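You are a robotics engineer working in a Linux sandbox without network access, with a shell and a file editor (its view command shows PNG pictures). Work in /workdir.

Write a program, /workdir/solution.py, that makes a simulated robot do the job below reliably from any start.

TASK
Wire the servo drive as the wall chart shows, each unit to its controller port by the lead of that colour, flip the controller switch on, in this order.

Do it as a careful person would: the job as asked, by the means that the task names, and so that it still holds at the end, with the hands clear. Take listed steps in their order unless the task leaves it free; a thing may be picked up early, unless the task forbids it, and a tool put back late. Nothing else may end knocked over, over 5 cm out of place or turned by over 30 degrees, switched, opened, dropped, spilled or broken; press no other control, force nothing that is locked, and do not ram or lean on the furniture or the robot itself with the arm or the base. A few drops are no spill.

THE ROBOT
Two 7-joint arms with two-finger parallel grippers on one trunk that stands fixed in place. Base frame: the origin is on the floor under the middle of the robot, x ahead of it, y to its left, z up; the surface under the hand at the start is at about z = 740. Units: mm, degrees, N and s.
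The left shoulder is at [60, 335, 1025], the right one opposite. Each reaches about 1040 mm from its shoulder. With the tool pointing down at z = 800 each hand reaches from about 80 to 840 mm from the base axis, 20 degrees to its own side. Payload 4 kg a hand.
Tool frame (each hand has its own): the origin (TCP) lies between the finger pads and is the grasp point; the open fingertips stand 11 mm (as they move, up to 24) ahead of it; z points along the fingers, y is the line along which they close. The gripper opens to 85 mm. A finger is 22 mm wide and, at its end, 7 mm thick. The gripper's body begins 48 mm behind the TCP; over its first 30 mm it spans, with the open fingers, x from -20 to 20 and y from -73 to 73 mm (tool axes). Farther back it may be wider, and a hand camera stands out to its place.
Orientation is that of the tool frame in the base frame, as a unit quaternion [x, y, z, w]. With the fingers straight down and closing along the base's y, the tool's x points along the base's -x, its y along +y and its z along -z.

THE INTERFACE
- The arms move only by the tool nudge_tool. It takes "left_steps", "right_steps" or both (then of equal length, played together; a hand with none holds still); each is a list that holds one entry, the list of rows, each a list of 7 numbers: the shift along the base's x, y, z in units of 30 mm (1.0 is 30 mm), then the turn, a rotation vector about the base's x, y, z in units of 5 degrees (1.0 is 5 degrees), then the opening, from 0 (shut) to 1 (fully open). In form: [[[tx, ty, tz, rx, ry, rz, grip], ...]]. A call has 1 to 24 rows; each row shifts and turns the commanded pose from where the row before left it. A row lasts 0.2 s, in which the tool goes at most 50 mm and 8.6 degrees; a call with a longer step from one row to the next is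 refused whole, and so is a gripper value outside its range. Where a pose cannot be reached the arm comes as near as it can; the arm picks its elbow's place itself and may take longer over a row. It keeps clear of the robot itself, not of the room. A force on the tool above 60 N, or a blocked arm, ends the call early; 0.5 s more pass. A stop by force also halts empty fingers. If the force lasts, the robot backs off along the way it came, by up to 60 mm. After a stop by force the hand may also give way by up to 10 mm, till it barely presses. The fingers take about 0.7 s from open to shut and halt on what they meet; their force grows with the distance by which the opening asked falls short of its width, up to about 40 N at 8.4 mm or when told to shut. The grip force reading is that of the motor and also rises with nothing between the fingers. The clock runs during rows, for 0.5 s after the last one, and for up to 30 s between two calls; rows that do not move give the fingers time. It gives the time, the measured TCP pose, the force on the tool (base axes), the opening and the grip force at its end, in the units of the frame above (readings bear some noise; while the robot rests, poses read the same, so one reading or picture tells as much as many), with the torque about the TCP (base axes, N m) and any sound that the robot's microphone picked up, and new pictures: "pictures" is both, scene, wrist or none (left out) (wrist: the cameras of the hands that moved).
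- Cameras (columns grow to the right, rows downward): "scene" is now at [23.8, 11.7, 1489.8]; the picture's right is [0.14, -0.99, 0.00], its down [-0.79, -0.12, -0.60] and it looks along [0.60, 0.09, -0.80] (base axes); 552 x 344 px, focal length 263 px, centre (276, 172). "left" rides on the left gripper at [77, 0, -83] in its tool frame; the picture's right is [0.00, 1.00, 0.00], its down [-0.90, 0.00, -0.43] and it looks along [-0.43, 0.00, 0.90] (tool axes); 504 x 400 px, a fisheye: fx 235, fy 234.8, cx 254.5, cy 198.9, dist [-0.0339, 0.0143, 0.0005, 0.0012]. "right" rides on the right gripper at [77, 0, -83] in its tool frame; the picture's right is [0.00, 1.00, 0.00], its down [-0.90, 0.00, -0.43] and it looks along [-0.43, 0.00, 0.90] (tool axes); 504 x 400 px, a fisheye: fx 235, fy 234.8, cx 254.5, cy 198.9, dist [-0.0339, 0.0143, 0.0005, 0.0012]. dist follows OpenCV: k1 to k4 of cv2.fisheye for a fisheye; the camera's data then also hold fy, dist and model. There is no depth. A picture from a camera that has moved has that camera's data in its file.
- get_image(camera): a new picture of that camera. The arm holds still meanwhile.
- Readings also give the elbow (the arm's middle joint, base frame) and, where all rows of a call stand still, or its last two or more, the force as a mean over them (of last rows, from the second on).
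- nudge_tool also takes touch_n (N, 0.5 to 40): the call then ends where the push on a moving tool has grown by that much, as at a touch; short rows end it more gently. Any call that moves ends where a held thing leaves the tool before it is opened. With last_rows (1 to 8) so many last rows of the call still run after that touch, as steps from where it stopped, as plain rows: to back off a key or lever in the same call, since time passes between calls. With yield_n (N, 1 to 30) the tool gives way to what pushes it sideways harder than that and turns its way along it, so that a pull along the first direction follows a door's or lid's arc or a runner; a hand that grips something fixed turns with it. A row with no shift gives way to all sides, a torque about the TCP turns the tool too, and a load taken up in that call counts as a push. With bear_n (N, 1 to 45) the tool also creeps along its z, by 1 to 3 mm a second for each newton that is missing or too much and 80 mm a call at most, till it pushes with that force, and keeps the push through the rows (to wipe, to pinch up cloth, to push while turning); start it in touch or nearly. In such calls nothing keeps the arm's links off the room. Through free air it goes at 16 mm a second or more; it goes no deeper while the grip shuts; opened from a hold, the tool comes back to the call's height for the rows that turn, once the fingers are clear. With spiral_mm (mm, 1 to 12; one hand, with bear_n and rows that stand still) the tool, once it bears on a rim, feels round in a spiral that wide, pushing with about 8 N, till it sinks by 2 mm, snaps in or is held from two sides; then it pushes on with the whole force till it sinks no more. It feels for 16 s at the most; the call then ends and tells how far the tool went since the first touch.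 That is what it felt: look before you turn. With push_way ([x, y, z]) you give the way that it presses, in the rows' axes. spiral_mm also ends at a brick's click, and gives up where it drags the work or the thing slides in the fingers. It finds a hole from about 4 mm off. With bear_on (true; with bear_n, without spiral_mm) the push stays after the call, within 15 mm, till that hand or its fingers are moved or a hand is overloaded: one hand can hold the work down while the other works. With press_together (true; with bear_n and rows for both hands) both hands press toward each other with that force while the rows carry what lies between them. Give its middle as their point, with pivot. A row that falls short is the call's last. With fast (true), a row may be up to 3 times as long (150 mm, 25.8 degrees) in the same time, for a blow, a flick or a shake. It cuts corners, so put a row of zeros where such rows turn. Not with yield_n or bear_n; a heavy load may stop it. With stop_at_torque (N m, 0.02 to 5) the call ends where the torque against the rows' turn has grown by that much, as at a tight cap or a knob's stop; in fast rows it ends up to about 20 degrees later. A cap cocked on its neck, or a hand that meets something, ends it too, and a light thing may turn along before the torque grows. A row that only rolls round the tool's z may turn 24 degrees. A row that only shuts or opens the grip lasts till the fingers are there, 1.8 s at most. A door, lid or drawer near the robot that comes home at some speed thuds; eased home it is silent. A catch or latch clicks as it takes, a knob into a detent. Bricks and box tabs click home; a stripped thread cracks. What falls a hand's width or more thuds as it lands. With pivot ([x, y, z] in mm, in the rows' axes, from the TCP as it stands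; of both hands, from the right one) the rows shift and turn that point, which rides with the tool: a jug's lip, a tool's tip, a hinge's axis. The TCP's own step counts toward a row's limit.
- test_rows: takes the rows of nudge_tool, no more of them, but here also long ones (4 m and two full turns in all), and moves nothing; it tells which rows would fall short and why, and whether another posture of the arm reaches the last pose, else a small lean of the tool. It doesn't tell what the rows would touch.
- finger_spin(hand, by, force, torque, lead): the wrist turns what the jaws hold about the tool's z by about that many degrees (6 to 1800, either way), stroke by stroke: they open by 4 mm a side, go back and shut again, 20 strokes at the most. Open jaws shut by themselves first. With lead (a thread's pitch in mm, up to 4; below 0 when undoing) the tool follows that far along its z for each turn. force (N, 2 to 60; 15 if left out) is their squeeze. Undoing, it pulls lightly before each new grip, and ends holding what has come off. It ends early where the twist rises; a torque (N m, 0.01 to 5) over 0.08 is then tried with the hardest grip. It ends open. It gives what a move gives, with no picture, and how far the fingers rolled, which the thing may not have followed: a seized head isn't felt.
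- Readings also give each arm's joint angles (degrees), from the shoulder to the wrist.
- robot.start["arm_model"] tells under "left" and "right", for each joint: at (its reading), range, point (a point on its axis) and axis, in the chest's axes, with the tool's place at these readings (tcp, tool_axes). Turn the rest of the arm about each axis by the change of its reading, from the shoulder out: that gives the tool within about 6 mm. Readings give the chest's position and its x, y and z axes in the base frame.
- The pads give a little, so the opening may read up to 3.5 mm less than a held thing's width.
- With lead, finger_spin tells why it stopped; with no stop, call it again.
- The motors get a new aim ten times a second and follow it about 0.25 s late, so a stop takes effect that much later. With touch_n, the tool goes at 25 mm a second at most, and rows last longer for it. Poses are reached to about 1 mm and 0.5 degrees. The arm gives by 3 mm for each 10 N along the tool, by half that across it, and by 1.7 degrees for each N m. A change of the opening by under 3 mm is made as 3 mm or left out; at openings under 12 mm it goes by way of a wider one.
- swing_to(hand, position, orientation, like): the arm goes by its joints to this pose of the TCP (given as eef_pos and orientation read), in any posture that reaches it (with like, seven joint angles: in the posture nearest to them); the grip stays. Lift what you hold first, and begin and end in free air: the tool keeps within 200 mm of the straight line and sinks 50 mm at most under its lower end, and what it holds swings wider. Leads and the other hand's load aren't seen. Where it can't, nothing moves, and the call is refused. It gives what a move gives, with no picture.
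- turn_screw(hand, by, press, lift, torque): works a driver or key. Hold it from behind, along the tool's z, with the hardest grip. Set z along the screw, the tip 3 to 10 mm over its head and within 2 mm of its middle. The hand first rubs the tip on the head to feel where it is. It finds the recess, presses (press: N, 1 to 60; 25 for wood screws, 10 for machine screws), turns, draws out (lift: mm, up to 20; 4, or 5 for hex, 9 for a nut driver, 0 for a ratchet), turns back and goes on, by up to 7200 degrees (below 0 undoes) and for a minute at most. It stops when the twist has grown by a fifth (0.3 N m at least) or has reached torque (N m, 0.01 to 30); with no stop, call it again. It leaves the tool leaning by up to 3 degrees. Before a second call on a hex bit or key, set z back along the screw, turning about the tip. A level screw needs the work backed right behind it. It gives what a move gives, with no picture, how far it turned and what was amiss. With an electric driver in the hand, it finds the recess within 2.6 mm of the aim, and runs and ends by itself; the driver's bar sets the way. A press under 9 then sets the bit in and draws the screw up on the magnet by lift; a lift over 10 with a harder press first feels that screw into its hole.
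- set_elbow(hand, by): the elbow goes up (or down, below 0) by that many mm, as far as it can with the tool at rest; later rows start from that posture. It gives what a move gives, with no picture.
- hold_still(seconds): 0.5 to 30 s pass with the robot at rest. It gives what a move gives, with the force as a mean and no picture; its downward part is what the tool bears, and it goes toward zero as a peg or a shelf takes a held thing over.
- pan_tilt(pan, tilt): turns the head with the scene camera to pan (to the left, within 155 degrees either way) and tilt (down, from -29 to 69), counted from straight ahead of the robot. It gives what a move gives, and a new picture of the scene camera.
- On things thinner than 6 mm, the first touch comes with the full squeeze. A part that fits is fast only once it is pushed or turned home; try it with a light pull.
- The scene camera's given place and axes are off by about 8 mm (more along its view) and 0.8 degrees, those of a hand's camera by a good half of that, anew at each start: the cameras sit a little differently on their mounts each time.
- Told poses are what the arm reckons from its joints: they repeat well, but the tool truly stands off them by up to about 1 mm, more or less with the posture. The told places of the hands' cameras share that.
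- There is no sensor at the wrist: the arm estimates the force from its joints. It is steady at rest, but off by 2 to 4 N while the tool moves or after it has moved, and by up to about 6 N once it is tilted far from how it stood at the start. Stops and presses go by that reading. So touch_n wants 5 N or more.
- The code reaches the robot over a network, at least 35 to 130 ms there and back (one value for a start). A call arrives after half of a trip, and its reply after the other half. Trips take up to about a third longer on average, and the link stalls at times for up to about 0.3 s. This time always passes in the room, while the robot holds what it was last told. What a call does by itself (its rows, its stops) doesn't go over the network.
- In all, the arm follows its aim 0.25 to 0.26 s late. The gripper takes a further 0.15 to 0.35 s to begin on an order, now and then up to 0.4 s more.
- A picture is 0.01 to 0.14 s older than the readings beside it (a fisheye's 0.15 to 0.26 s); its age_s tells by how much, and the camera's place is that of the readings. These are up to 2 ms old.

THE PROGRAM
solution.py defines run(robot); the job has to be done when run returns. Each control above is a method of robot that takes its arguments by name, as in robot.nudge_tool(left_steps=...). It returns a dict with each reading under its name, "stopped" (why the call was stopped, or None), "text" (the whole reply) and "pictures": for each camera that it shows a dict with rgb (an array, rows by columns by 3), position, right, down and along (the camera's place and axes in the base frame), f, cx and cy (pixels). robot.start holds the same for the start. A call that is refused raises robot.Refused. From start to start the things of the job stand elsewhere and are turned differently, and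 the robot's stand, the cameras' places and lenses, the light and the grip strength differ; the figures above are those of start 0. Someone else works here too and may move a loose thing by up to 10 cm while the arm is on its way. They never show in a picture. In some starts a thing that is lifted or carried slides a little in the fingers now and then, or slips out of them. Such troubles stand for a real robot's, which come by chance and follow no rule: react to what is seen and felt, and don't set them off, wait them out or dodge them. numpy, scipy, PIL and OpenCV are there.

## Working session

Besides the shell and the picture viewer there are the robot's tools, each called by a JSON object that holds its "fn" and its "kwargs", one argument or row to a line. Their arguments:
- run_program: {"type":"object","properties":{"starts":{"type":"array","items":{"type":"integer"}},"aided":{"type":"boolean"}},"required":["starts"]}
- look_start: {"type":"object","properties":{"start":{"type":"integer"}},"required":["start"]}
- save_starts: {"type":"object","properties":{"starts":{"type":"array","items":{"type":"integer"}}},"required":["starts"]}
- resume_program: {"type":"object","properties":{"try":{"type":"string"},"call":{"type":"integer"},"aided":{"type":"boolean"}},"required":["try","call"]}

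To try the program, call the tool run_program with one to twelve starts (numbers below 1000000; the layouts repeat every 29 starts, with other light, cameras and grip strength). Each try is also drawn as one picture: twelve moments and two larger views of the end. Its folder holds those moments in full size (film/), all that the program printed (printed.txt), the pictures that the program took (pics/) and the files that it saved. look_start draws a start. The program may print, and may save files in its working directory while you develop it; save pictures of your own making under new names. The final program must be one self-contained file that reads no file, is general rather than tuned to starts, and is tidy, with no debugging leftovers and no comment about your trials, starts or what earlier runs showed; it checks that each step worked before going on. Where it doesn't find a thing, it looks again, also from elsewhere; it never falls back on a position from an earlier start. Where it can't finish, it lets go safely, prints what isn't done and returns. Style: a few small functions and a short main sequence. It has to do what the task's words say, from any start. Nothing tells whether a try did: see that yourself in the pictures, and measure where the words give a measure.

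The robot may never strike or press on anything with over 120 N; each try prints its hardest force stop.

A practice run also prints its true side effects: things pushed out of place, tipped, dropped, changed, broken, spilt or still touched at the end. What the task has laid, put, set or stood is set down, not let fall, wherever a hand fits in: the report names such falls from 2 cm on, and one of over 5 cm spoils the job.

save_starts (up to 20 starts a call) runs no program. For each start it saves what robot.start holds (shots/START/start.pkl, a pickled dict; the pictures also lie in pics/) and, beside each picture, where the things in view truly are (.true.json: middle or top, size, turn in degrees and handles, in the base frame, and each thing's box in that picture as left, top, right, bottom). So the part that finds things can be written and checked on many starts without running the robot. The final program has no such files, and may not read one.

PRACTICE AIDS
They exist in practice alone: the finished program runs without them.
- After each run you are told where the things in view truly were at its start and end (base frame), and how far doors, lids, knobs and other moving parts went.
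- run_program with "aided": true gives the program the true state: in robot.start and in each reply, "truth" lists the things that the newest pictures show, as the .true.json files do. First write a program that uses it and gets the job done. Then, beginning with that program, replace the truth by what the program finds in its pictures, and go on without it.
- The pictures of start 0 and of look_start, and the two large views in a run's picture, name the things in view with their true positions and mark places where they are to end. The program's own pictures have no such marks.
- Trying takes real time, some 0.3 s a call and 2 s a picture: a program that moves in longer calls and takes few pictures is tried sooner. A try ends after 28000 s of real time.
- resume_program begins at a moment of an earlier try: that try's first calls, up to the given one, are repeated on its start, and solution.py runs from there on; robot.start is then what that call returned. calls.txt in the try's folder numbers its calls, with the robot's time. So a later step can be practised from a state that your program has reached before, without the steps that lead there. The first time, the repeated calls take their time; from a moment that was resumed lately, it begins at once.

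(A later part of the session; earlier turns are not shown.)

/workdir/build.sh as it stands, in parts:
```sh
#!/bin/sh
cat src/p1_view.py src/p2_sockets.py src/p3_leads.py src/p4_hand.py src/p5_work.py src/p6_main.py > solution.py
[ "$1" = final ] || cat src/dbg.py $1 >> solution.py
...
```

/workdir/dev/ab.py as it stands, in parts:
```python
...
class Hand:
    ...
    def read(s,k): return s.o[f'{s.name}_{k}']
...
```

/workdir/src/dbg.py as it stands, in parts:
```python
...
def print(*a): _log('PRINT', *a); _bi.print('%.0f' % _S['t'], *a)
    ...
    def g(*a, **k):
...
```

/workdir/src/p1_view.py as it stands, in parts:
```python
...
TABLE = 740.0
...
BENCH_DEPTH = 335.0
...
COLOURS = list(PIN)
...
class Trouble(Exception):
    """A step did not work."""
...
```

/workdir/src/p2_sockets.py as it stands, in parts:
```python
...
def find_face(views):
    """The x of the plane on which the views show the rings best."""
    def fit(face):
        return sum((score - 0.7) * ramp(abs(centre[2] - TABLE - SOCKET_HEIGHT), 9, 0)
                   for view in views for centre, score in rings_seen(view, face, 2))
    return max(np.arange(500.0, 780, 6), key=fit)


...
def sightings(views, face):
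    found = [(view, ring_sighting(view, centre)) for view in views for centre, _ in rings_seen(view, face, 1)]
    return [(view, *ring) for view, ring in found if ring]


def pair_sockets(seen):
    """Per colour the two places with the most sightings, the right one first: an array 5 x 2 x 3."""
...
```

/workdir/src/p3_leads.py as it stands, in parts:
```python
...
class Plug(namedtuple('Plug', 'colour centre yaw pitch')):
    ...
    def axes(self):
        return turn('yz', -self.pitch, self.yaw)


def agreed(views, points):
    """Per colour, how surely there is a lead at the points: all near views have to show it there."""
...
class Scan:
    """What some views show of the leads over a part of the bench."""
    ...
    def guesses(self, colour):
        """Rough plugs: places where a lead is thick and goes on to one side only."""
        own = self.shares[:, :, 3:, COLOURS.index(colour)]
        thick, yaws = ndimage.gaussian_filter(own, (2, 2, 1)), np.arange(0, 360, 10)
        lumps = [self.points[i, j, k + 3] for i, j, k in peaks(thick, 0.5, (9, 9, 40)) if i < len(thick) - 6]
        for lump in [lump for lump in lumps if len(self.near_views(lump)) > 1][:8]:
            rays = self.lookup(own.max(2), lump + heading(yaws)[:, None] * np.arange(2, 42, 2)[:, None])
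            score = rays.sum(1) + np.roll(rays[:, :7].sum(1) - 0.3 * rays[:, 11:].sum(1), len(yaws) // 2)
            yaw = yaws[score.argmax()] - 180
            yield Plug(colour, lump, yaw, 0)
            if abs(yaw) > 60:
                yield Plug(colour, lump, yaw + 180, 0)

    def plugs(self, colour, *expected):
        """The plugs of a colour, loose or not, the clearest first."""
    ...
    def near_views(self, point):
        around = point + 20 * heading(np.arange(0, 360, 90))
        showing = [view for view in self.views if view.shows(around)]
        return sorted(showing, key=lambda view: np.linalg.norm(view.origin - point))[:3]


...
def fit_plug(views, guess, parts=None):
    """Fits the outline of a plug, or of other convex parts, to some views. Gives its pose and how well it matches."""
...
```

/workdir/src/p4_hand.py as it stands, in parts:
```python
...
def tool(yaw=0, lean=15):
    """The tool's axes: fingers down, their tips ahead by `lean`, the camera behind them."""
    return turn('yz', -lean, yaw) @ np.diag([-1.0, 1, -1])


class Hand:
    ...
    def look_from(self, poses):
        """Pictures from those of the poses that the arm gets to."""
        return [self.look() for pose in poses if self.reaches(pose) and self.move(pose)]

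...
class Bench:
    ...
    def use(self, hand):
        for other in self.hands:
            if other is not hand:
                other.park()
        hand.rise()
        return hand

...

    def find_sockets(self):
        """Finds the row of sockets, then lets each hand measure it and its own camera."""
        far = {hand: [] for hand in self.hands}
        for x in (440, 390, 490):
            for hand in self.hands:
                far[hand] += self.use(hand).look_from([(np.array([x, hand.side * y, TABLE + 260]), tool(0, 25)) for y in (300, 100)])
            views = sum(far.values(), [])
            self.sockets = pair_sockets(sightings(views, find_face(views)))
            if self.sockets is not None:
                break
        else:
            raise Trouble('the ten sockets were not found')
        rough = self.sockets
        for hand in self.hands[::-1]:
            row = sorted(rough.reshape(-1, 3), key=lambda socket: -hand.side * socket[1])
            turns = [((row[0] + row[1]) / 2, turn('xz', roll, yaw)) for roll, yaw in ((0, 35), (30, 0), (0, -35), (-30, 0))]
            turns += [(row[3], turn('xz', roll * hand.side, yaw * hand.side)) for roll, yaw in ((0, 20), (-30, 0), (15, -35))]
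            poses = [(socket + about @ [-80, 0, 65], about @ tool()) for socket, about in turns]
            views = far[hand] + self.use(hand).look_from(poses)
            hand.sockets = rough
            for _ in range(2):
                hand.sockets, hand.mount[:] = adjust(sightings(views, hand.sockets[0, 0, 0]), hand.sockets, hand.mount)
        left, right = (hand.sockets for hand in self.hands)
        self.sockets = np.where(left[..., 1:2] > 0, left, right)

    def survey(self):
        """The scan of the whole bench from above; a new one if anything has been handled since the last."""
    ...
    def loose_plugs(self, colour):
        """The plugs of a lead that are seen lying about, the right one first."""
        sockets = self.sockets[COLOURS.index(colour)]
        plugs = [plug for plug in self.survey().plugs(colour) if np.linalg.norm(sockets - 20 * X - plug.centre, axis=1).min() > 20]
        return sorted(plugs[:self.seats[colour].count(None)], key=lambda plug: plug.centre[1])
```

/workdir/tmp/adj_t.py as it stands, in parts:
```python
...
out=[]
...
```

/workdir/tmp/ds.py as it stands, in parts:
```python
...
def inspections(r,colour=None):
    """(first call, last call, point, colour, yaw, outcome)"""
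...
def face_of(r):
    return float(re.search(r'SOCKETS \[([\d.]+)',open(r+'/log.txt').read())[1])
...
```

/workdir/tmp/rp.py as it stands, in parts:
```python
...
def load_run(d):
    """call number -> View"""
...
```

```bash
cd /workdir && cat src/p5_work.py src/p6_main.py src/dbg.py
```

```text
# ---------------------------------------------------------------- handling

GRASP = np.array([-7.0, 0, 20])
SPOTS = [(0, 0), (0, 2.2), (0, -2.2), (0, 4.4), (0, -4.4), (0, 0), (2, 1.2), (-2, 1.2), (2, -1.2), (-2, -1.2), (0, 6.6), (0, -6.6)]


def holding(centre, offset, axes=np.eye(3)):
    """The hand's pose for a plug at `centre` that is held at `offset` from its middle."""
    return centre + axes @ offset, axes @ tool()


def raised(pose, height):
    return pose[0] + height * Z, pose[1]


def clear_of_units(bench, pose):
    """Whether the gripper and its camera stay in front of the units, or above them."""
    corners = np.vstack([grid([-11, 11], [-23, 23], 24).reshape(-1, 3), grid([-22, 22], [-60, 60], -48).reshape(-1, 3),
                         grid([-62, 98], [-15, 15], -82).reshape(-1, 3)]) @ pose[1].T + pose[0]
    return bool(((corners[:, 0] < bench.face - 4) | (corners[:, 2] > TABLE + 125)).all())


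def obstacles(scan, colour, pose, opening, own_radius):
    """How much of the room that the fingers pass on their way down is taken by leads."""
    reach = opening / 2 + 8
    body = grid(np.arange(-12, 12.1, 3), np.linspace(-reach, reach, 19), [23, 20]).reshape(-1, 3)
    points = (body @ pose[1].T + pose[0])[None] + Z * np.arange(0, 60, 3.0)[:, None, None]
    shares = agreed(scan.views, points)
    shares[:, abs(body[:, 1]) < own_radius, COLOURS.index(colour)] = 0
    return int((shares.max(2) > 0.6).any(0).sum())


def descend_and_grip(hand, pose, opening):
    """Comes down on a pose from above and shuts the fingers."""
    hand.grip(opening)
    if hand.move(raised(pose, 90), raised(pose, 45)):
        hand.move(pose, step=5, touch_n=9)
    if np.linalg.norm(hand.place - pose[0]) > 3.5:
        raise Blocked('the fingers met something on their way down')
    hand.grip(0)


def let_go(hand):
    hand.grip(26)
    hand.shift([-10, 0, 55], rest=0)


def set_down(hand, pose):
    """Lowers what the hand holds to a pose, or till it rests on something, and lets go."""
    if hand.gap > 2:
        hand.move(raised(pose, 30), step=25, rest=0, touch_n=20)
        hand.move((np.r_[hand.place[:2], pose[0][2]], hand.axes), step=5, touch_n=8)
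    let_go(hand)


def free_place(bench, scan, colour, near):
    """A place close to `near` where a plug can lie flat with room for the fingers."""
    x = np.clip(near[0], bench.face - 200, bench.face - 100 - PIN[colour])
    places = grid(x + np.arange(-40, 41, 10), near[1] + np.arange(-10, 31, 10), TABLE + WIDTH[colour] / 2).reshape(-1, 3)
    room = scan.room(colour, places[:, None] + X * np.arange(-30, 20 + PIN[colour], 10)[:, None]).min(1)
    return places[(np.minimum(room, 30) - 0.1 * np.linalg.norm(places[:, :2] - near[:2], axis=1)).argmax()]


def plug_grasp(bench, scan, plug, leeway):
    """The offset from a plug and the opening with which the fingers meet nothing else."""
    offsets = [GRASP + [along, 0, up] for up in (0, 3.5) for along in (0, -4)]
    choices = [(max(obstacles(scan, plug.colour, pose, opening, 13), 3), offset, opening)
               for offset in offsets for opening in (30, 23) if clear_of_units(bench, pose := holding(plug.centre, offset, plug.axes))]
    if not choices or min(choice[0] for choice in choices) > leeway:
        raise Blocked(f'the {plug.colour} plug has no room round it')
    return min(choices, key=lambda choice: choice[0])[1:]


def take(bench, seen, stops, leeway):
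    """Lifts a plug with a hand that can take it on through `stops`. Gives that hand and its offset from the plug."""
    def lift(plug, offset):
        place = np.array([min(plug.centre[0], bench.face - 40 - PIN[plug.colour]), plug.centre[1], TABLE + 88])
        return holding(place, offset, turn('z', plug.yaw))
    grasp, hands = holding(seen.centre, GRASP, seen.axes), bench.nearest(seen.centre[1] + stops[-1][1])
    route = [raised(grasp, 90), grasp, lift(seen, GRASP), *(holding(stop, GRASP) for stop in stops)]
    hand = next((hand for hand in hands if bench.use(hand).reaches(*route)), None)
    if hand is None:
        raise TooFar(f'no hand can carry the {seen.colour} plug all the way')
    scan = bench.inspect(hand, seen.centre)
    plug = next((plug for plug in scan.plugs(seen.colour, seen) if np.linalg.norm(plug.centre - seen.centre) < 25), None)
    if plug is None:
        raise Trouble(f'the {seen.colour} plug is not where it was seen')
    if abs(plug.pitch) < 3.5 and plug.centre[2] < TABLE + 11:
        plug = plug._replace(centre=np.r_[plug.centre[:2], TABLE + WIDTH[plug.colour] / 2], pitch=0)
    offset, opening = plug_grasp(bench, scan, plug, leeway)
    descend_and_grip(hand, holding(plug.centre, offset, plug.axes), opening)
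    if not -2 < hand.gap - WIDTH[plug.colour] < 3.5:
        hand.grip(opening)
        raise Blocked(f'the fingers did not close on the {plug.colour} plug alone')
    carry(bench, hand, plug, offset, [lift(plug, offset)])
    return hand, offset


def put_back(bench, hand, plug, offset):
    """Lays the held plug down a little way back toward where it lay."""
    hand.rise()
    here = hand.place - offset
    back = plug.centre - here
    place = free_place(bench, bench.scan, plug.colour, here + back * min(1, 70 / np.linalg.norm(back)))
    set_down(hand, holding(place, offset))


def carry(bench, hand, plug, offset, poses):
    """Takes the held plug through some poses; if its cord is caught, lays it down instead."""
    if not hand.move(*poses, step=25, touch_n=14):
        put_back(bench, hand, plug, offset)
        raise Trouble(f'the {plug.colour} plug was held back or lost on the way')


def lay(bench, plug, near, leeway, via=()):
    """Lays a plug down near a place, pointing at the sockets."""
    place = free_place(bench, bench.scan, plug.colour, near)
    stops = [*via, place + 70 * Z]
    hand, offset = take(bench, plug, [*stops, place], leeway)
    carry(bench, hand, plug, offset, [holding(stop, offset) for stop in stops])
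    set_down(hand, holding(place, offset))


def fish(bench, colour, way):
    """Draws a plug into the open by its cord, whose way begins at that plug, and turns it toward the sockets."""
    choices = []
    for k in range(1, 36):
        ahead = (way[k - 1] - way[k + 1]) * [1, 1, 0]
        pose = (np.r_[way[k, :2], max(way[k, 2] + 17, TABLE + 24.5)], tool((bearing(ahead) + 90) % 180 - 90, 0))
        seen = bench.scan.lookup(bench.scan.plan[..., COLOURS.index(colour)], way[k - 1:k + 2]).mean() > 0.5
        if seen and way[k, 0] > bench.face - BENCH_DEPTH + 15 and clear_of_units(bench, pose):
            choices.append((obstacles(bench.scan, colour, pose, 17, 8) + 0.3 * k, pose, ahead / np.linalg.norm(ahead)))
    for _, (place, axes), ahead in sorted(choices, key=lambda choice: choice[0])[:6]:
        goal = place - 65 * ahead
        if goal[0] < bench.face - 290:
            goal = place + 65 * ahead
        goal = np.array([min(goal[0], bench.face - 110), goal[1], TABLE + 26])
        route = [(place + 8 * Z, axes), (goal + 15 * Z, turn('z', -np.clip(bearing(ahead), -60, 60)) @ axes)]
        for hand in bench.nearest(place[1]):
            if bench.use(hand).reaches((place + 90 * Z, axes), (place, axes), *route):
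                descend_and_grip(hand, (place, axes), 17)
                hand.move(*route, step=10, touch_n=14)
                hand.move((np.r_[hand.place[:2], goal[2]], hand.axes), step=5, touch_n=8)
                return let_go(hand)
    raise Trouble(f'the {colour} cord cannot be taken')


def aim(hand, socket, colour):
    """The socket, set as far to the side as the hand's camera shows its hole to be from the fingers."""
    for _ in range(2):
        view = hand.look()
        hole = find_hole(view, socket, colour == 'blue')
        if hole is None:
            break
        socket = np.array([socket[0], hole[1] - finger_offset(view, hand.place, hand.axes, hand.gap), socket[2]])
        if abs(socket[1] - hand.place[1]) < 1.5:
            break
        hand.shift((socket[1] - hand.place[1]) * Y)
    return socket


def push_home(hand, force):
    """Pushes straight on until the plug snaps in, then takes the push off. Tells whether it snapped."""
    for _ in range(14):
        if 'snap' in hand.heard or hand.force[0] < -force:
            break
        hand.shift(4 * X, step=2, rest=1)
    for _ in range(3):
        if hand.force[0] < -5:
            hand.shift(0.5 * hand.force[0] * X, step=6, rest=1)
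    return 'snap' in hand.heard


def insert(hand, seated, pin):
    """Touches the socket at spot after spot, and pushes where the pin goes in. Tells whether the plug snapped home."""
    hand.heard, depths, pushes = '', [], 0
    for across, up in SPOTS:
        front = (seated + [-pin - 7, across, up], tool())
        hand.move(front, step=10, rest=1)
        hand.move(front, rest=1)
        hand.shift((pin + 13) * X, step=2, touch_n=10)
        depth = hand.place[0] - (seated[0] - pin)
        if depth > min(depths, default=0) + 2.5 or 'snap' in hand.heard:
            pushes += 1
            if push_home(hand, 46):
                return True
        depths.append(depth)
        hand.shift((front[0][0] - 3 - hand.place[0]) * X, step=8, rest=0)
        if pushes == 2 or hand.gap < 5:
            break
    return False


def plug_in(bench, plug, end, leeway):
    """Takes a plug from the bench and seats it in one of its two sockets."""
    colour, pin = plug.colour, PIN[plug.colour]
    approach = np.array([[-35 - pin, 0, 45], [-29 - pin, 0, 0], [-10, 0, 0]])
    hand, offset = take(bench, plug, bench.sockets[COLOURS.index(colour), end] + approach, leeway)
    socket = hand.sockets[COLOURS.index(colour), end]
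    carry(bench, hand, plug, offset, [holding(socket + by, offset) for by in approach[:2]])
    if not insert(hand, aim(hand, socket, colour) - 15 * X + offset, pin):
        put_back(bench, hand, plug, offset)
        raise Trouble(f'the {colour} plug did not go in')
    bench.seats[colour][end] = hand, (hand.place - 2 * X, hand.axes)
    let_go(hand)


def still_seated(bench, hand, pose):
    """Grips a plug where it snapped in and presses on it. Tells whether it is there, and home."""
    for _ in range(6):
        try:
            descend_and_grip(bench.use(hand), pose, 26)
        except Blocked:
            hand.grip(0)
        there, hand.heard = hand.gap > 12, ''
        if there:
            push_home(hand, 25)
        firm = hand.place[0] < pose[0][0] + 2.5
        let_go(hand)
        if firm or not there:
            return there
    return False


def find_knob(bench):
    """The middle of the controller's red switch knob, and the angle between its bar and x."""
    ports = bench.sockets[[COLOURS.index('red'), COLOURS.index('green')], 1].mean(0)
    hand = bench.use(bench.nearest(ports[1])[0])
    views = hand.look_from([(np.r_[ports[:2], TABLE] + [-25, hand.side * by, 215], tool(0, 25)) for by in (130, 60, -10, -80)])
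    if len(views) > 1:
        points = grid(ports[0] + np.arange(2, 70.0), ports[1] + np.arange(-70, 70.0), TABLE + 116)
        knob = points[agreed(views, points)[..., COLOURS.index('red')] > 0.5]
        if len(knob) > 100:
            bar = [grid([-17, 17], [-6, 6], [-18, 2]).reshape(-1, 3)]
            fits = [fit_plug(views, Plug('red', knob.mean(0), yaw, 0), bar) for yaw in (0, -45, -90)]
            best = max(fits, key=lambda fit: fit[1])[0]
            return np.r_[best.centre[:2], knob[0, 2]], abs((best.yaw + 90) % 180 - 90)
    raise Trouble('the switch was not found')


def turn_knob(bench, knob, angle):
    """Grips the knob's bar from above and turns it clockwise to its stop."""
    for tilt, hand in [(tilt, hand) for tilt in (0, 5, 10) for hand in bench.nearest(knob[1])]:
        poses = [(knob + turn('y', -tilt) @ [0, 0, 18] - 5 * Z, turn('y', -tilt) @ tool(yaw, 0)) for yaw in (-angle, -90)]
        if bench.use(hand).reaches(raised(poses[0], 70), *poses, raised(poses[1], 70)):
            hand.grip(30)
            if hand.move(raised(poses[0], 70), raised(poses[0], 35)) and hand.move(poses[0], step=5, touch_n=9):
                hand.grip(0)
                hand.move(poses[1], stop_at_torque=1.5)
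                hand.grip(30)
            return hand.shift(65 * Z)
    raise Trouble('the switch is out of reach')


# ---------------------------------------------------------------- the job

def handle(bench, plug, step, *arguments):
    """Does a step with a plug. One that cannot be taken for it is brought to the middle, or fished out."""
    try:
        try:
            step(bench, plug, *arguments)
        except TooFar:
            lay(bench, plug, [bench.face - 170, 0], 20)
    except (Blocked, TooFar) as trouble:
        print(trouble)
        fish(bench, plug.colour, bench.scan.follow(plug))


def attempts(bench, count, step, colour):
    """Repeats a step, each time after a new look, until it tells that nothing is left to do."""
    for attempt in range(count):
        try:
            if step(bench, colour, attempt):
                return
        except Trouble as trouble:
            print(trouble)
        bench.scan = None


def put_aside(bench, colour, attempt):
    """Moves a lead to the left, plug by plug, if the bows of the leads wired before it would come down on it."""
    earlier, plugs = COLOURS[:COLOURS.index(colour)], bench.loose_plugs(colour)
    edge = bench.sockets[:len(earlier), :, 1].max()
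    if all(y > edge + 25 - 0.3 * max(bench.face - 100 - x, 0) for x, y, _ in (plug.centre for plug in plugs)) and attempt == 0:
        return True
    line = max([edge] + [plug.centre[1] for other in earlier for plug in bench.loose_plugs(other)]) + 40
    line = min(line, bench.sockets[..., 1].max() - 50)
    if all(plug.centre[1] > line - 20 for plug in plugs):
        return True
    right, left = plugs[0], plugs[-1]
    if len(plugs) == 2 and left.centre[1] < line + 55 or len(plugs) == 1 and side_of(bench, left) == 1:
        through = [np.array([bench.face - 170, bench.sockets[..., 1].max() + 100, TABLE + 85])]
        handle(bench, left, lay, left.centre * X + (line + 110) * Y, 14 + 6 * attempt, through if right.centre[1] < line - 200 else [])
    else:
        handle(bench, right, lay, left.centre * X + line * Y, 14 + 6 * attempt)


def side_of(bench, plug):
    """0 for the right plug of a lead, 1 for the left: told by the way its cord bends."""
    bearings = np.unwrap([plug.yaw + 180, *bearing(np.diff(bench.scan.follow(plug), axis=0).T)], period=360)
    return int(bearings[-8:].mean() > 180)


def wire(bench, colour, attempt):
    """Seats the next plug of a lead: the one with which the lead neither crosses itself nor is dragged far."""
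    seats, sockets = bench.seats[colour], bench.sockets[COLOURS.index(colour)]
    if all(seats):
        return True
    plugs = bench.loose_plugs(colour)
    if not plugs:
        if not any(seats):
            raise Trouble(f'the {colour} lead was not found')
        return fish(bench, colour, bench.scan.follow(Plug(colour, sockets[1 - seats.index(None)] - 15 * X, 0, 0))[::-1])
    if len(plugs) == 2:
        right, left = (plug.centre for plug in plugs)
        costs = [np.linalg.norm(sockets[0] - left) + 500 * (sockets[0, 1] > left[1] - 45),
                 np.linalg.norm(sockets[1] - right) + 500 * (sockets[1, 1] < right[1] + 45)]
        end = np.argsort(costs)[attempt % 3 // 2]
    else:
        end = seats.index(None) if any(seats) else side_of(bench, plugs[0])
    handle(bench, plugs[end % len(plugs)], plug_in, end, 14 + 6 * attempt)


def check_seats(bench):
    """Presses on each plug once more, and forgets the seats of those that have come out."""
    for hand in bench.hands:
        for seats in bench.seats.values():
            for end, seat in enumerate(seats):
                if seat and seat[0] is hand and not still_seated(bench, *seat):
                    seats[end] = bench.scan = None


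def switch_on(bench):
    for _ in range(4):
        knob, angle = find_knob(bench)
        if angle > 75:
            return
        turn_knob(bench, knob, angle)
    raise Trouble('the switch did not turn')


def do_job(bench):
    for hand in bench.hands:
        hand.unfold()
    bench.find_sockets()
    for colour in COLOURS[:0:-1]:
        attempts(bench, 6, put_aside, colour)
    for _ in range(2):
        for colour in COLOURS:
            attempts(bench, 7, wire, colour)
        check_seats(bench)
        if all(map(all, bench.seats.values())):
            return switch_on(bench)
    raise Trouble('not all leads could be wired')


def run(robot):
    bench = Bench(robot)
    try:
        do_job(bench)
    except (Trouble, robot.Refused) as trouble:
        unwired = [colour for colour, seats in bench.seats.items() if not all(seats)]
        print(f'Not done: {trouble}. Leads not wired: {", ".join(unwired) or "none"}. The switch is not on.')
    for hand in bench.hands:
        if hand.opening == 0:
            set_down(hand, (np.r_[hand.place[:2], TABLE + 28], hand.axes))
        hand.park()


# ================================================================ debug shim
import time as _time, functools as _ft, builtins as _bi
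np.set_printoptions(precision=1, suppress=True, linewidth=220)
_LOG = open('log.txt', 'w'); _S = {'n': 0, 't': 0, 'depth': 0, 'truth': None}
def _log(*a): _bi.print('%4d %6.1f' % (_S['n'], _S['t']), ' ' * _S['depth'], *a, file=_LOG, flush=True)
def print(*a): _log('PRINT', *a); _bi.print('%.0f' % _S['t'], *a)
def _fmt(v):
    if isinstance(v, Plug): return f'{v.colour}{v.centre} yaw {v.yaw:.0f} pitch {v.pitch:.1f}'
    if isinstance(v, Hand): return v.name
    if isinstance(v, (Bench, Scan, View)): return ''
    if isinstance(v, np.ndarray) and v.size > 12: return 'way%s..%s' % (v[0], v[-1])
    if callable(v): return v.__name__
    if isinstance(v, np.ndarray): return str(v.ravel()) if v.size != 9 else 'yaw%.0f' % np.degrees(np.arctan2(-v[0, 1], v[1, 1]))
    if isinstance(v, (list, tuple)): return '(' + ' '.join(filter(None, map(_fmt, v))) + ')'
    return '%.1f' % v if isinstance(v, float) else str(v)
def _wrap(owner, name, pre=True, args=True):
    f = getattr(owner, name) if owner else globals()[name]
    @_ft.wraps(f)
    def g(*a, **k):
        A = _fmt(a) if args else ''
        if pre: _log('>', name, A)
        _S['depth'] += 1
        try: r = f(*a, **k)
        except Trouble as e:
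            _S['depth'] -= 1; _log('!', name, e); raise
        _S['depth'] -= 1
        if r is not None and not isinstance(r, Scan): _log('<', name, '' if pre else A, _fmt(r))
        return r
    setattr(owner, name, g) if owner else globals().__setitem__(name, g)
class _Robot:
    def __init__(s, r): s.r, s.start, s.Refused = r, r.start, r.Refused
    def __getattr__(s, name):
        def call(**k):
            _S['n'] += 1
            try: o = getattr(s.r, name)(**k)
            except s.Refused as e: _log('REFUSED', name, str(e)[:200]); raise
            _S['t'] = o.get('t', _S['t']); _S['truth'] = o.get('truth', _S['truth'])
            if name == 'nudge_tool':
                h = 'left' if 'left_steps' in k else 'right'
                extra = [l[:140] for l in o['text'].split('\n') if l and not l.startswith(('t:', 'left_', 'right_', 'chest', 'head', 'left joints', 'right joints'))]
                R = Rotation.from_quat(o[h + '_orientation']).as_matrix()
                _log('.', h[0], o[h + '_eef_pos'], 'lean %.1f' % np.degrees(np.arcsin(-R[2, 0])), 'F', o[h + '_wrist_force'], 'gap', o[h + '_finger_gap'], 'q', ','.join('%.0f' % q for q in o[h + '_joint angles']), *extra)
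            if name == 'swing_to': _log('SWING', k['hand'], np.array(o[k['hand'] + '_joint angles']), o['stopped'])
            if name == 'test_rows' and 'every row' not in o['text']: _log('. test', o['text'][:150].replace('\n', ' '))
            return o
        return call
_fs = Bench.find_sockets
def _find_sockets(s):
    _fs(s)
    for h in s.hands: _log('MOUNT', h.name, h.mount.round(3).tolist(), 'SOCKETS', h.sockets[0, 0, [0, 2]], h.sockets[..., 1].ravel())
Bench.find_sockets = _find_sockets
for _n in ('lay', 'plug_in', 'fish', 'put_back', 'descend_and_grip', 'insert', 'turn_knob', 'check_seats'): _wrap(None, _n)
for _n in ('plug_grasp', 'find_knob', 'still_seated', 'aim', 'finger_offset', 'push_home', 'side_of'): _wrap(None, _n, pre=False)
_wrap(Bench, 'inspect')
_sv = Bench.survey
def _survey(s):
    if s.scan is None:
        n = _S['n']; _sv(s)
        _log('SURVEY', n, _S['n'], ' | '.join(c + ' ' + ' '.join('%.0f,%.0f,%.0f/%.0f' % (p.centre[0] - s.face, p.centre[1] - s.sockets[:2, 1, 1].mean(), p.centre[2] - TABLE, p.yaw) for p in s.loose_plugs(c)) for c in COLOURS if not all(s.seats[c])))
    return s.scan
Bench.survey = _survey
_run = run
def run(robot):
    try: _run(_Robot(robot))
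    except Exception:
        import traceback; _log(traceback.format_exc()); raise
```

```bash
cd /workdir && cat tmp/ds.py tmp/ev.py tmp/ev2.py; ls runs | tail -30; cat tmp/mock.py | head -60
```

```text
exec(open('tmp/rp.py').read())
def truth(start):
    T={c:[] for c in COLOURS}
    for f in glob.glob(f'shots/{start%29}/**/*.true.json',recursive=True):
        d=json.load(open(f))
        for t in (d if isinstance(d,list) else d['things']):
            n=t['name'].split()
            if len(n)==2 and n[1]=='plug' and all(np.linalg.norm(np.subtract(t['centre'],q[0]))>5 for q in T[n[0]]): T[n[0]].append((np.array(t['centre']),t))
    return T
def inspections(r,colour=None):
    """(first call, last call, point, colour, yaw, outcome)"""
    L=open(r+'/log.txt').read().split('\n'); out=[]; cur=None
    for i,l in enumerate(L):
        m=re.search(r'> (?:lay|plug_in) +\((\w+)\[(.*?)\] yaw ([-\d]+) pitch ([-\d.]+)',l)
        if m: cur=(m[1],np.array(m[2].split(),float),float(m[3]),float(m[4]))
        if '> inspect' in l:
            j=next(j for j in range(i,len(L)) if 'plug_grasp' in L[j] or ' ! ' in L[j])
            if colour in (None,cur[0]): out.append((int(l.split()[0]),int(L[j].split()[0]),Plug(*cur),'not where' not in L[j]))
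    return out
def surveys(r):
    return [(int(a),int(b)) for a,b in re.findall(r'SURVEY (\d+) (\d+)',open(r+'/log.txt').read())]
def face_of(r):
    return float(re.search(r'SOCKETS \[([\d.]+)',open(r+'/log.txt').read())[1])
RUNS=[r for r in sorted(glob.glob('runs/01[48]_*')) if 'MOUNT' in open(r+'/log.txt').read()]
import os; os.environ['OMP_NUM_THREADS']=os.environ['OPENBLAS_NUM_THREADS']='1'
exec(open('tmp/ds.py').read()); cv2.setNumThreads(1)
import textwrap
from multiprocessing import Pool
SRC=open('src/p1_view.py').read(); a=SRC.index('    def colour_shares'); SRC=textwrap.dedent(SRC[a:])
OLD=re.search(r'dark = .*',SRC)[0]
VAR=sys.argv[1:]
_fit=fit_plug; MATCH={}
def fit_plug(*a):
    p,m=_fit(*a); MATCH[id(p)]=(p,m); return p,m
def job(a):
    v,r=a; exec(SRC.replace(OLD,'dark = ramp(light / np.maximum(round_about, 0.1), %s, %s) * ramp(round_about, %s, %s)'%tuple(v.split(','))),globals()); View.colour_shares=colour_shares
    calls,get=load_run(r); f=face_of(r); T=truth(int(r[-3:]))['black']; out=[]
    for a,b,p,ok in inspections(r,'black')[:5]:
        V=[get(c) for c in calls if a<c<=b]
        if len(V)<2: continue
        sc=Scan(V,p.centre-90,np.minimum(p.centre+90,[f-2,1e9,1e9])); P=sc.plugs('black',p)
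        q=next((q for q in P if np.linalg.norm(q.centre-p.centre)<25),None)
        t=min(T,key=lambda t:np.linalg.norm(t[0]-p.centre))
        e=None
        if q and np.linalg.norm((t[0]-p.centre)[:2])<14 and abs(t[1]['yaw']+90-p.yaw)<5: e=np.r_[(q.centre-t[0])@q.axes+[t[1].get('off',0),0,0],q.yaw-90-t[1]['yaw'],q.pitch]
        out.append((r[-3:],q is not None,MATCH[id(q)][1] if q else 0,e))
    return out
with Pool(2) as pool:
    for v in VAR:
        R=sum(pool.map(job,[(v,r) for r in RUNS]),[]); E=np.array([x[3] for x in R if x[3] is not None]); M=np.array([x[2] for x in R])
        print(v,'n',len(R),'missed',[x[0] for x in R if not x[1]],'match pct',np.percentile(M,[5,25,50]).round(2).tolist(),'err n',len(E),'mean',E.mean(0),'sd',E.std(0),flush=True)
import os; os.environ['OMP_NUM_THREADS']=os.environ['OPENBLAS_NUM_THREADS']='1'
exec(open('tmp/ds.py').read()); cv2.setNumThreads(1)
from multiprocessing import Pool
_fit=fit_plug; MATCH={}
def fit_plug(*a):
    p,m=_fit(*a); MATCH[id(p)]=(p,m); return p,m
def job(a):
    r,k=a; calls,get=load_run(r); f=face_of(r); t=time.time()
    L=open(r+'/log.txt').read(); a,b=surveys(r)[k]; ys=np.array(re.search(r'SOCKETS \[.*?\] \[(.*?)\]',L)[1].split(),float).reshape(5,2)
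    sc=survey_of(calls,get,a,b,f); P=sc.plugs('black')
    P=[p for p in P if np.linalg.norm(np.c_[[f-20]*2,ys[3],[786]*2]-p.centre,axis=1).min()>20]
    old=re.search(r'black([^|\n]*)',re.search(r'SURVEY %d %d.*'%(a,b),L)[0])
    return '%s %2d old %d | '%(r[-3:],k,old[1].count('/') if old else -1)+'  '.join('%.0f,%.0f,%.0f/%.0f m%.2f'%(p.centre[0]-f,p.centre[1]-ys[:2,1].mean(),p.centre[2]-740,p.yaw,MATCH[id(p)][1]) for p in P)+' (%.0fs)'%(time.time()-t)
J=[('runs/018_start109',k) for k in (2,5,7,10,13,16,17,18,21)]+[('runs/018_start129',k) for k in (0,4,12)]+[('runs/018_start106',k) for k in (3,4,12)]+[(r,k) for r in RUNS if r[-3:] in('108','110','111','112','113','114','115','133') for k in (0,5)]
with Pool(2) as pool:
    for s in pool.imap(job,J): print(s,flush=True)
010_start54
011_start14
012_start29
012_start43
013_start0
014_start100
014_start101
014_start102
014_start103
014_start104
014_start105
015_start100
015_start101
015_start103
016_start100
017_start100
017_start102
017_start105
018_start106
018_start107
018_start108
018_start109
018_start110
018_start111
018_start112
018_start113
018_start114
018_start115
018_start129
018_start133
# dry run of the control flow: a kinematic stand-in robot, pictures replayed from run 012
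exec(open('tmp/rp.py').read())
calls,get=load_run('runs/012_start43')
class R:
    class Refused(Exception): pass
    def __init__(s):
        s.st={h+k:v for h in('left','right') for k,v in(('_eef_pos',[420,0,1000]),('_orientation',Rotation.from_matrix(tool()).as_quat()),('_wrist_force',[0,0,0]),('_finger_gap',85),('_joint angles',Hand.POSTURE))}
        s.st.update(text='heard: snap',stopped=None); s.start=dict(s.st)
    def nudge_tool(s,**k):
        for h in('left','right'):
            for r in k.get(h+'_steps',[[]])[0]:
                assert np.linalg.norm(r[:3])*30<=50 and np.linalg.norm(r[3:6])*5<=8.6 and 0<=r[6]<=1,r
                s.st[h+'_eef_pos']=np.add(s.st[h+'_eef_pos'],np.multiply(r[:3],30)); s.st[h+'_orientation']=(Rotation.from_rotvec(np.multiply(r[3:6],5),degrees=True)*Rotation.from_quat(s.st[h+'_orientation'])).as_quat(); s.st[h+'_finger_gap']=max(r[6]*85,15)
        return dict(s.st)
    def test_rows(s,**k): return {'text':'every row'}
    def get_image(s,camera): return {'pictures':{camera:get(calls[0]).data}}
b=Bench(R())
ys=np.array([-321.9,-71.5,-402.3,-112.,-216.5,-31.5,48.7,169.2,8.4,304.5]).reshape(5,2)
b.sockets=np.stack([0*ys+684,ys,0*ys+786],-1)
for h in b.hands: h.sockets=b.sockets
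S=survey_of(calls,get,88,124,684)
def sv(s): s.scan=S; return S
Bench.survey=sv; Bench.inspect=lambda s,h,p:S
for c in COLOURS[:0:-1]: print(c,put_aside(b,c,0))
for c in COLOURS[:2]:
    for a in range(2): print(c,wire(b,c,a))
p=b.loose_plugs('blue'); print([side_of(b,q) for q in p]); fish(b,'blue',S.follow(p[0])); put_back(b,b.hands[0],p[0],GRASP)
check_seats(b); turn_knob(b,np.array([716,-90,856.]),3)
try: switch_on(b)
except Trouble as t: print(t)
```

```bash
cd /workdir && cp -r src src_v3 && python3 - <<'E'
import re
def sub(f,a,b):
    s=open(f).read(); assert s.count(a)==1,(f,a,s.count(a)); open(f,'w').write(s.replace(a,b))
# 1 sockets
sub('src/p4_hand.py','''    def find_sockets(self):
        """Finds the row of sockets, then lets each hand measure it and its own camera."""
        far = {hand: [] for hand in self.hands}
        for x in (440, 390, 490):
            for hand in self.hands:
                far[hand] += self.use(hand).look_from([(np.array([x, hand.side * y, TABLE + 260]), tool(0, 25)) for y in (300, 100)])
            views = sum(far.values(), [])
            self.sockets = pair_sockets(sightings(views, find_face(views)))
            if self.sockets is not None:
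                break
        else:
            raise Trouble('the ten sockets were not found')
        rough = self.sockets
        for hand''','''    def search_row(self):
        """Looks from afar, then from nearer, till ten sockets are seen. Gives them, and each hand's views."""
        views, (x, height, lean) = {hand: [] for hand in self.hands}, (440, 260, 25)
        for ys in ((300, 100), (420, 260, 100), (480, 340, 200, 60)):
            for hand in self.hands:
                poses = [(np.array([x, hand.side * y, TABLE + height]), tool(0, lean)) for y in ys]
                views[hand] += self.use(hand).look_from(poses)
            both = sum(views.values(), [])
            face = find_face(both)
            sockets = pair_sockets(sightings(both, face))
            if sockets is not None:
                return sockets, views
            x, height, lean = face - 110, 160, 35
        raise Trouble('the ten sockets were not found')

    def find_sockets(self):
        """Lets each hand measure the row of sockets, and with it its own camera."""
        rough, far = self.search_row()
        for hand''')
# 2 phantoms
sub('src/p4_hand.py','''        plugs = [plug for plug in self.survey().plugs(colour) if np.linalg.norm(sockets - 20 * X - plug.centre, axis=1).min() > 20]
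''','''        plugs = [plug for plug in self.survey().plugs(colour) if plug.centre[0] > self.face - BENCH_DEPTH - 20
                 and np.linalg.norm(sockets - 20 * X - plug.centre, axis=1).min() > 20]
''')
sub('src/p3_leads.py','> 1][:8]','> 1][:10]')
E
./build.sh
cat > tmp/ev3.py <<'E'
import os; os.environ['OMP_NUM_THREADS']=os.environ['OPENBLAS_NUM_THREADS']='1'
exec(open('tmp/ds.py').read()); cv2.setNumThreads(1)
from multiprocessing import Pool
def job(r):
    calls,get=load_run(r); f=face_of(r); out=[]
    for a,b,p,ok in inspections(r):
        V=[get(c) for c in calls if a<c<=b]
        if len(V)<2: continue
        sc=Scan(V,p.centre-90,np.minimum(p.centre+90,[f-2,1e9,1e9]))
        G=[(sc.near_views(g.centre),g) for g in (p,*sc.guesses(p.colour))]
        F=[(v,*fit_plug(v,g)) for v,g in G if len(v)>1 and np.linalg.norm(g.centre-p.centre)<35]
        s=''
        seen=[]
        for v,q,m in sorted(F,key=lambda x:-x[2]):
            if m<0.45 or any(np.linalg.norm(q.centre-o.centre)<3 and abs(q.yaw-o.yaw)<20 for o in seen): continue
            seen.append(q)
            pen=agreed(v,q.centre+q.axes[:,0]*np.arange(18,25.)[:,None])[...,COLOURS.index(p.colour)].mean()
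            s+=' | d%.0f yaw %.0f m%.2f pen%.2f'%(np.linalg.norm(q.centre-p.centre),q.yaw,m,pen)
        out.append('%s %4d %-6s y%.0f'%(r[-3:],a,p.colour,p.yaw)+s)
    return out
with Pool(2) as pool:
    for o in pool.imap(job,['runs/018_start%d'%k for k in (106,109,110,129,112,133)]): print('\n'.join(o),flush=True)
E
timeout 570 python3 tmp/ev3.py > tmp/ev3.txt; wc -l tmp/ev3.txt; grep -E 'pen0\.[2-9]|pen1' tmp/ev3.txt | cut -c1-200
```

```text
980 solution.py
116 tmp/ev3.txt
106  208 black  y-29 | d2 yaw -29 m0.85 pen0.00 | d3 yaw -29 m0.83 pen0.38
106  265 red    y-32 | d3 yaw -36 m0.76 pen0.09 | d2 yaw 155 m0.73 pen0.94
106  381 green  y-78 | d1 yaw -76 m0.91 pen0.00 | d1 yaw 108 m0.78 pen1.00
106  505 red    y69 | d1 yaw 68 m0.91 pen0.00 | d1 yaw -113 m0.79 pen1.00
106  688 black  y-75 | d6 yaw -71 m0.85 pen0.00 | d5 yaw 106 m0.79 pen1.00
106  888 black  y-56 | d7 yaw -41 m0.76 pen0.00 | d7 yaw 128 m0.74 pen0.26
106  995 black  y-55 | d8 yaw -40 m0.77 pen0.00 | d8 yaw 130 m0.76 pen0.21
109  691 black  y88 | d1 yaw 89 m0.85 pen0.56 | d2 yaw -84 m0.80 pen1.00
110  153 black  y-85 | d1 yaw -83 m0.89 pen0.00 | d2 yaw 92 m0.80 pen1.00
110  322 green  y-71 | d1 yaw -71 m0.90 pen0.00 | d2 yaw 113 m0.78 pen0.97
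110  382 green  y97 | d1 yaw 96 m0.91 pen0.00 | d4 yaw -84 m0.83 pen0.99
110  563 red    y110 | d1 yaw 108 m0.92 pen0.00 | d2 yaw -71 m0.80 pen1.00
110  624 blue   y79 | d34 yaw 53 m0.90 pen0.00 | d2 yaw 78 m0.87 pen0.00 | d2 yaw -101 m0.73 pen1.00
110  680 blue   y85 | d1 yaw 85 m0.89 pen0.00 | d1 yaw -89 m0.75 pen1.00
110  853 blue   y76 | d3 yaw 75 m0.92 pen0.00 | d3 yaw -106 m0.78 pen1.00
110  909 blue   y67 | d1 yaw 66 m0.86 pen0.00 | d2 yaw -120 m0.77 pen0.60 | d5 yaw 68 m0.75 pen0.60
110 1102 yellow y77 | d26 yaw 48 m0.73 pen0.00 | d3 yaw 76 m0.72 pen0.00 | d3 yaw -96 m0.58 pen1.00
110 1220 yellow y-77 | d1 yaw -75 m0.91 pen0.00 | d2 yaw 108 m0.79 pen1.00
129   96 black  y-8 | d2 yaw -9 m0.84 pen0.20 | d3 yaw -10 m0.81 pen0.75
129  145 black  y-10 | d1 yaw -9 m0.85 pen0.18 | d2 yaw -10 m0.82 pen0.73
129  194 black  y-2 | d2 yaw -3 m0.85 pen0.15 | d3 yaw 177 m0.76 pen1.00
129  239 black  y-10 | d1 yaw -9 m0.82 pen0.24 | d2 yaw -10 m0.80 pen0.85
129  349 green  y-4 | d1 yaw -4 m0.91 pen0.22
129  471 red    y85 | d1 yaw 86 m0.92 pen0.00 | d1 yaw -99 m0.81 pen1.00
129  593 blue   y72 | d2 yaw 72 m0.92 pen0.00 | d3 yaw -110 m0.79 pen1.00
129 1156 black  y-9 | d1 yaw -10 m0.86 pen0.10 | d2 yaw 169 m0.78 pen1.00
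112  153 yellow y-6 | d0 yaw -6 m0.91 pen0.23
112  266 black  y-81 | d3 yaw -83 m0.83 pen0.00 | d2 yaw 91 m0.77 pen1.00
112  311 black  y-81 | d4 yaw -84 m0.82 pen0.00 | d3 yaw 89 m0.76 pen1.00
112  356 black  y-82 | d2 yaw -84 m0.83 pen0.00 | d1 yaw 92 m0.77 pen0.99
112  461 green  y-84 | d1 yaw -82 m0.90 pen0.00 | d1 yaw 102 m0.77 pen0.98
112  522 red    y-27 | d2 yaw -35 m0.79 pen0.10 | d9 yaw -15 m0.67 pen1.00 | d30 yaw 169 m0.65 pen0.46 | d20 yaw -3 m0.65 pen1.00
112  583 red    y-32 | d2 yaw -33 m0.84 pen0.05 | d34 yaw 175 m0.68 pen0.94 | d29 yaw -3 m0.64 pen0.99
112  644 red    y179 | d29 yaw -31 m0.84 pen0.26 | d4 yaw 177 m0.69 pen0.91 | d3 yaw -4 m0.66 pen0.99
112  703 red    y-4 | d3 yaw -5 m0.73 pen0.03 | d2 yaw -175 m0.68 pen0.71
112 1044 black  y-124 | d2 yaw -124 m0.85 pen0.00 | d2 yaw 55 m0.79 pen0.99
112 1113 black  y129 | d1 yaw 128 m0.80 pen0.00 | d1 yaw -52 m0.74 pen0.36
112 1169 black  y132 | d1 yaw 130 m0.87 pen0.00 | d1 yaw -49 m0.78 pen1.00
133   96 black  y-4 | d2 yaw -3 m0.85 pen0.00 | d3 yaw 175 m0.77 pen1.00
133  153 green  y0 | d3 yaw 0 m0.92 pen0.24
133  364 red    y-15 | d2 yaw -10 m0.61 pen0.87
133  564 red    y114 | d12 yaw 124 m0.64 pen0.37
133  609 red    y109 | d11 yaw 122 m0.64 pen0.39
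133  654 red    y110 | d12 yaw 123 m0.64 pen0.36
133  699 red    y112 | d12 yaw 123 m0.65 pen0.38
133  744 blue   y112 | d3 yaw 110 m0.88 pen0.00 | d3 yaw -62 m0.77 pen1.00
133  806 blue   y85 | d2 yaw 84 m0.91 pen0.00 | d3 yaw -99 m0.78 pen0.99
133 1114 black  y-72 | d4 yaw -73 m0.84 pen0.00 | d4 yaw 102 m0.75 pen0.92
133 1397 red    y-69 | d1 yaw -68 m0.91 pen0.00 | d1 yaw 117 m0.79 pen0.97
```

```bash
cd /workdir && diff -rq src src_v3; diff src_v3/p4_hand.py src/p4_hand.py | head -50; W=200 ./lg 018_start133 | sed -n '/plug_in (red/,$p' | head -70
```

```text
Files src/p3_leads.py and src_v3/p3_leads.py differ
Files src/p4_hand.py and src_v3/p4_hand.py differ
126,129c126,129
<     def find_sockets(self):
<         """Finds the row of sockets, then lets each hand measure it and its own camera."""
<         far = {hand: [] for hand in self.hands}
<         for x in (440, 390, 490):
---
>     def search_row(self):
>         """Looks from afar, then from nearer, till ten sockets are seen. Gives them, and each hand's views."""
>         views, (x, height, lean) = {hand: [] for hand in self.hands}, (440, 260, 25)
>         for ys in ((300, 100), (420, 260, 100), (480, 340, 200, 60)):
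131,138c131,143
<                 far[hand] += self.use(hand).look_from([(np.array([x, hand.side * y, TABLE + 260]), tool(0, 25)) for y in (300, 100)])
<             views = sum(far.values(), [])
<             self.sockets = pair_sockets(sightings(views, find_face(views)))
<             if self.sockets is not None:
<                 break
<         else:
<             raise Trouble('the ten sockets were not found')
<         rough = self.sockets
---
>                 poses = [(np.array([x, hand.side * y, TABLE + height]), tool(0, lean)) for y in ys]
>                 views[hand] += self.use(hand).look_from(poses)
>             both = sum(views.values(), [])
>             face = find_face(both)
>             sockets = pair_sockets(sightings(both, face))
>             if sockets is not None:
>                 return sockets, views
>             x, height, lean = face - 110, 160, 35
>         raise Trouble('the ten sockets were not found')
> 
>     def find_sockets(self):
>         """Lets each hand measure the row of sockets, and with it its own camera."""
>         rough, far = self.search_row()
180c185,186
<         plugs = [plug for plug in self.survey().plugs(colour) if np.linalg.norm(sockets - 20 * X - plug.centre, axis=1).min() > 20]
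---
>         plugs = [plug for plug in self.survey().plugs(colour) if plug.centre[0] > self.face - BENCH_DEPTH - 20
>                  and np.linalg.norm(sockets - 20 * X - plug.centre, axis=1).min() > 20]
 362 440.1 > plug_in (red[527.8 20.5 750.9] yaw -15 pitch 6.2 0 14)
 373 451.2 < plug_grasp (red[527.8 20.2 752.9] yaw -13 pitch 7.0 14) ([-7. 0. 23.5] 30)
 377 460.9 ! plug_in the fingers did not close on the red plug alone
 377 460.9 > fish (red way[504.8 26.7 746.7]..[488.8 53.6 744.3])
 424 511.5 SURVEY 388 424 red -92,73,8/-26 -164,91,9/-10 | blue -102,183,8/30 -161,275,8/30 | black -89,423,9/3 | yellow -94,370,9/-11 -73,478,10/-10
 424 511.5 > plug_in (red[540.4 32.6 747.9] yaw -26 pitch 0.3 0 20)
 434 521.2 < plug_grasp (red[540.4 32.4 747.5] yaw -26 pitch 0.0 20) ([-7. 0. 20.] 30)
 440 551.4 < aim (right [ 632.6 -352.7 786. ] red) [ 632.6 -353.4 786. ]
 440 551.4 > insert (right [ 610.6 -353.4 806. ] 10.0)
 448 563.0 < push_home (right 46) True
 448 563.0 < insert True
 485 593.3 SURVEY 450 485 red -102,-51,10/4 | blue -101,143,10/89 -160,201,11/83 | black -110,379,10/59 | yellow -95,350,9/-9 -73,478,10/-10
 485 593.3 > plug_in (red[531. -91. 750.3] yaw 4 pitch -6.9 1 26)
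 496 604.8 < plug_grasp (red[530.2 -91. 749.6] yaw 4 pitch -4.7 26) ([-7. 0. 23.5] 23)
 503 622.5 < aim (right [632.6 -60.1 786. ] red) [632.6 -61.5 786. ]
 503 622.5 > insert (right [610.6 -61.5 809.5] 10.0)
 523 650.7 < push_home (right 46) False
 524 652.3 < insert False
 524 652.3 > put_back (right red[531. -91. 750.3] yaw 4 pitch -6.9 [-7. 0. 23.5])
 527 656.2 ! plug_in the red plug did not go in
 562 682.9 SURVEY 527 562 red -78,-30,14/114 | blue -100,165,9/112 -154,174,10/82 | black -110,378,10/59 | yellow -95,350,9/-9 -73,478,9/-10
 562 682.9 > plug_in (red[555. -70.1 753.6] yaw 114 pitch 4.6 1 32)
 573 694.3 ! plug_in the red plug is not where it was seen
 607 719.6 SURVEY 573 607 red -77,-31,14/109 | blue -100,165,9/112 -154,174,10/82 | black -110,378,10/59 | yellow -95,350,9/-9 -73,478,10/-10
 607 719.6 > plug_in (red[555.8 -71.3 754. ] yaw 109 pitch 0.4 1 38)
 618 730.7 ! plug_in the red plug is not where it was seen
 652 756.0 SURVEY 618 652 red -77,-31,13/110 | blue -99,165,9/112 -153,174,11/82 | black -110,378,10/59 | yellow -95,350,9/-9 -73,478,9/-10
 652 756.0 > plug_in (red[555.7 -70.9 753.1] yaw 110 pitch 0.2 1 44)
 663 768.0 ! plug_in the red plug is not where it was seen
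 697 794.2 SURVEY 663 697 red -77,-31,13/112 | blue -99,165,9/112 -154,174,11/82 | black -110,379,10/59 | yellow -95,350,10/-9 -73,478,10/-10
 697 794.2 > plug_in (red[555.4 -70.9 753.2] yaw 112 pitch 1.7 1 50)
 708 805.3 ! plug_in the red plug is not where it was seen
 742 830.5 SURVEY 708 742 red -77,-31,14/109 | blue -100,165,9/112 -154,174,11/82 | black -110,378,10/59 | yellow -95,350,9/-9 -73,478,10/-10
 742 830.5 > plug_in (blue[533.1 125. 748.9] yaw 112 pitch 6.7 0 14)
 753 842.9 < plug_grasp (blue[533.2 126.4 746.7] yaw 110 pitch -3.5 14) ([-7. 0. 20.] 30)
 761 872.1 < aim (right [ 632.6 -164.4 786. ] blue) [ 632.6 -165.9 786. ]
 761 872.1 > insert (right [ 610.6 -165.9 806. ] 13.0)
 768 882.5 < push_home (right 46) True
 768 882.5 < insert True
 805 912.2 SURVEY 770 805 red | blue -152,169,10/85 | black -110,378,10/59 | yellow -95,350,9/-9 -73,478,10/-10
 805 912.2 > plug_in (blue[480.4 128.9 749.6] yaw 85 pitch -5.6 1 20)
 815 921.6 < plug_grasp (blue[480.6 130.3 747.5] yaw 84 pitch 0.0 20) ([-7. 0. 20.] 23)
 822 944.6 < aim (left [633.6 19.7 786. ] blue) [633.6 20.4 786. ]
 822 944.6 > insert (left [611.6 20.4 806. ] 13.0)
 830 956.2 < push_home (left 46) True
 830 956.2 < insert True
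 867 986.1 SURVEY 832 867 red | black -110,378,10/59 | yellow -95,350,10/-9 -73,478,10/-10
 867 986.1 < side_of (black[523. 338.3 750.3] yaw 59 pitch -4.7) 1
 867 986.1 > plug_in (black[523. 338.3 750.3] yaw 59 pitch -4.7 1 14)
 878 996.4 < plug_grasp (black[523. 338.5 748.4] yaw 59 pitch -5.5 14) ([-7. 0. 20.] 23)
 885 1017.5 < aim (left [633.6 221.6 786. ] black) [633.6 220.5 786. ]
 885 1017.5 > insert (left [611.6 220.5 806. ] 30.0)
 894 1031.7 < push_home (left 46) True
 894 1031.7 < insert True
 931 1062.7 SURVEY 896 931 red | black | yellow -95,350,9/-11 -73,478,10/-10
 931 1062.7 > fish (black way[530.6 -43.6 761. ]..[594.6 221.6 787.2])
 976 1113.0 SURVEY 940 976 red | black | yellow -95,350,9/-11 -73,478,10/-10
 976 1113.0 > fish (black way[518.4 -33.1 754.5]..[594.6 221.6 787.6])
1022 1162.8 SURVEY 986 1022 red -43,-57,10/-28 | black | yellow -95,350,9/-11 -73,478,10/-10
1022 1162.8 > fish (black way[501.1 -34.4 746.8]..[594.6 221.6 787.1])
1067 1217.0 SURVEY 1032 1067 red -101,-106,8/-71 | black | yellow -95,349,10/-11 -73,477,11/-10
1067 1217.0 > fish (black way[482.2 -3.1 736. ]..[594.6 221.6 787.1])
1112 1266.0 SURVEY 1076 1112 red -101,-107,9/-71 | black -148,72,5/-72 | yellow -95,350,9/-11 -73,478,10/-10
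1112 1266.0 > plug_in (black[484.5 32.4 745.1] yaw -72 pitch 7.0 0 44)
1123 1277.5 < plug_grasp (black[484.2 32.2 748. ] yaw -74 pitch 0.0 44) ([-7. 0. 20.] 30)
1129 1297.5 < aim (left [633.6 100.3 786. ] black) [633.6 100.2 786. ]
1129 1297.5 > insert (left [611.6 100.2 806. ] 30.0)
1138 1311.2 < push_home (left 46) True
1138 1311.2 < insert True
1175 1342.8 SURVEY 1140 1175 red -97,-108,9/-69 | yellow -95,350,9/-11 -73,478,10/-10
```

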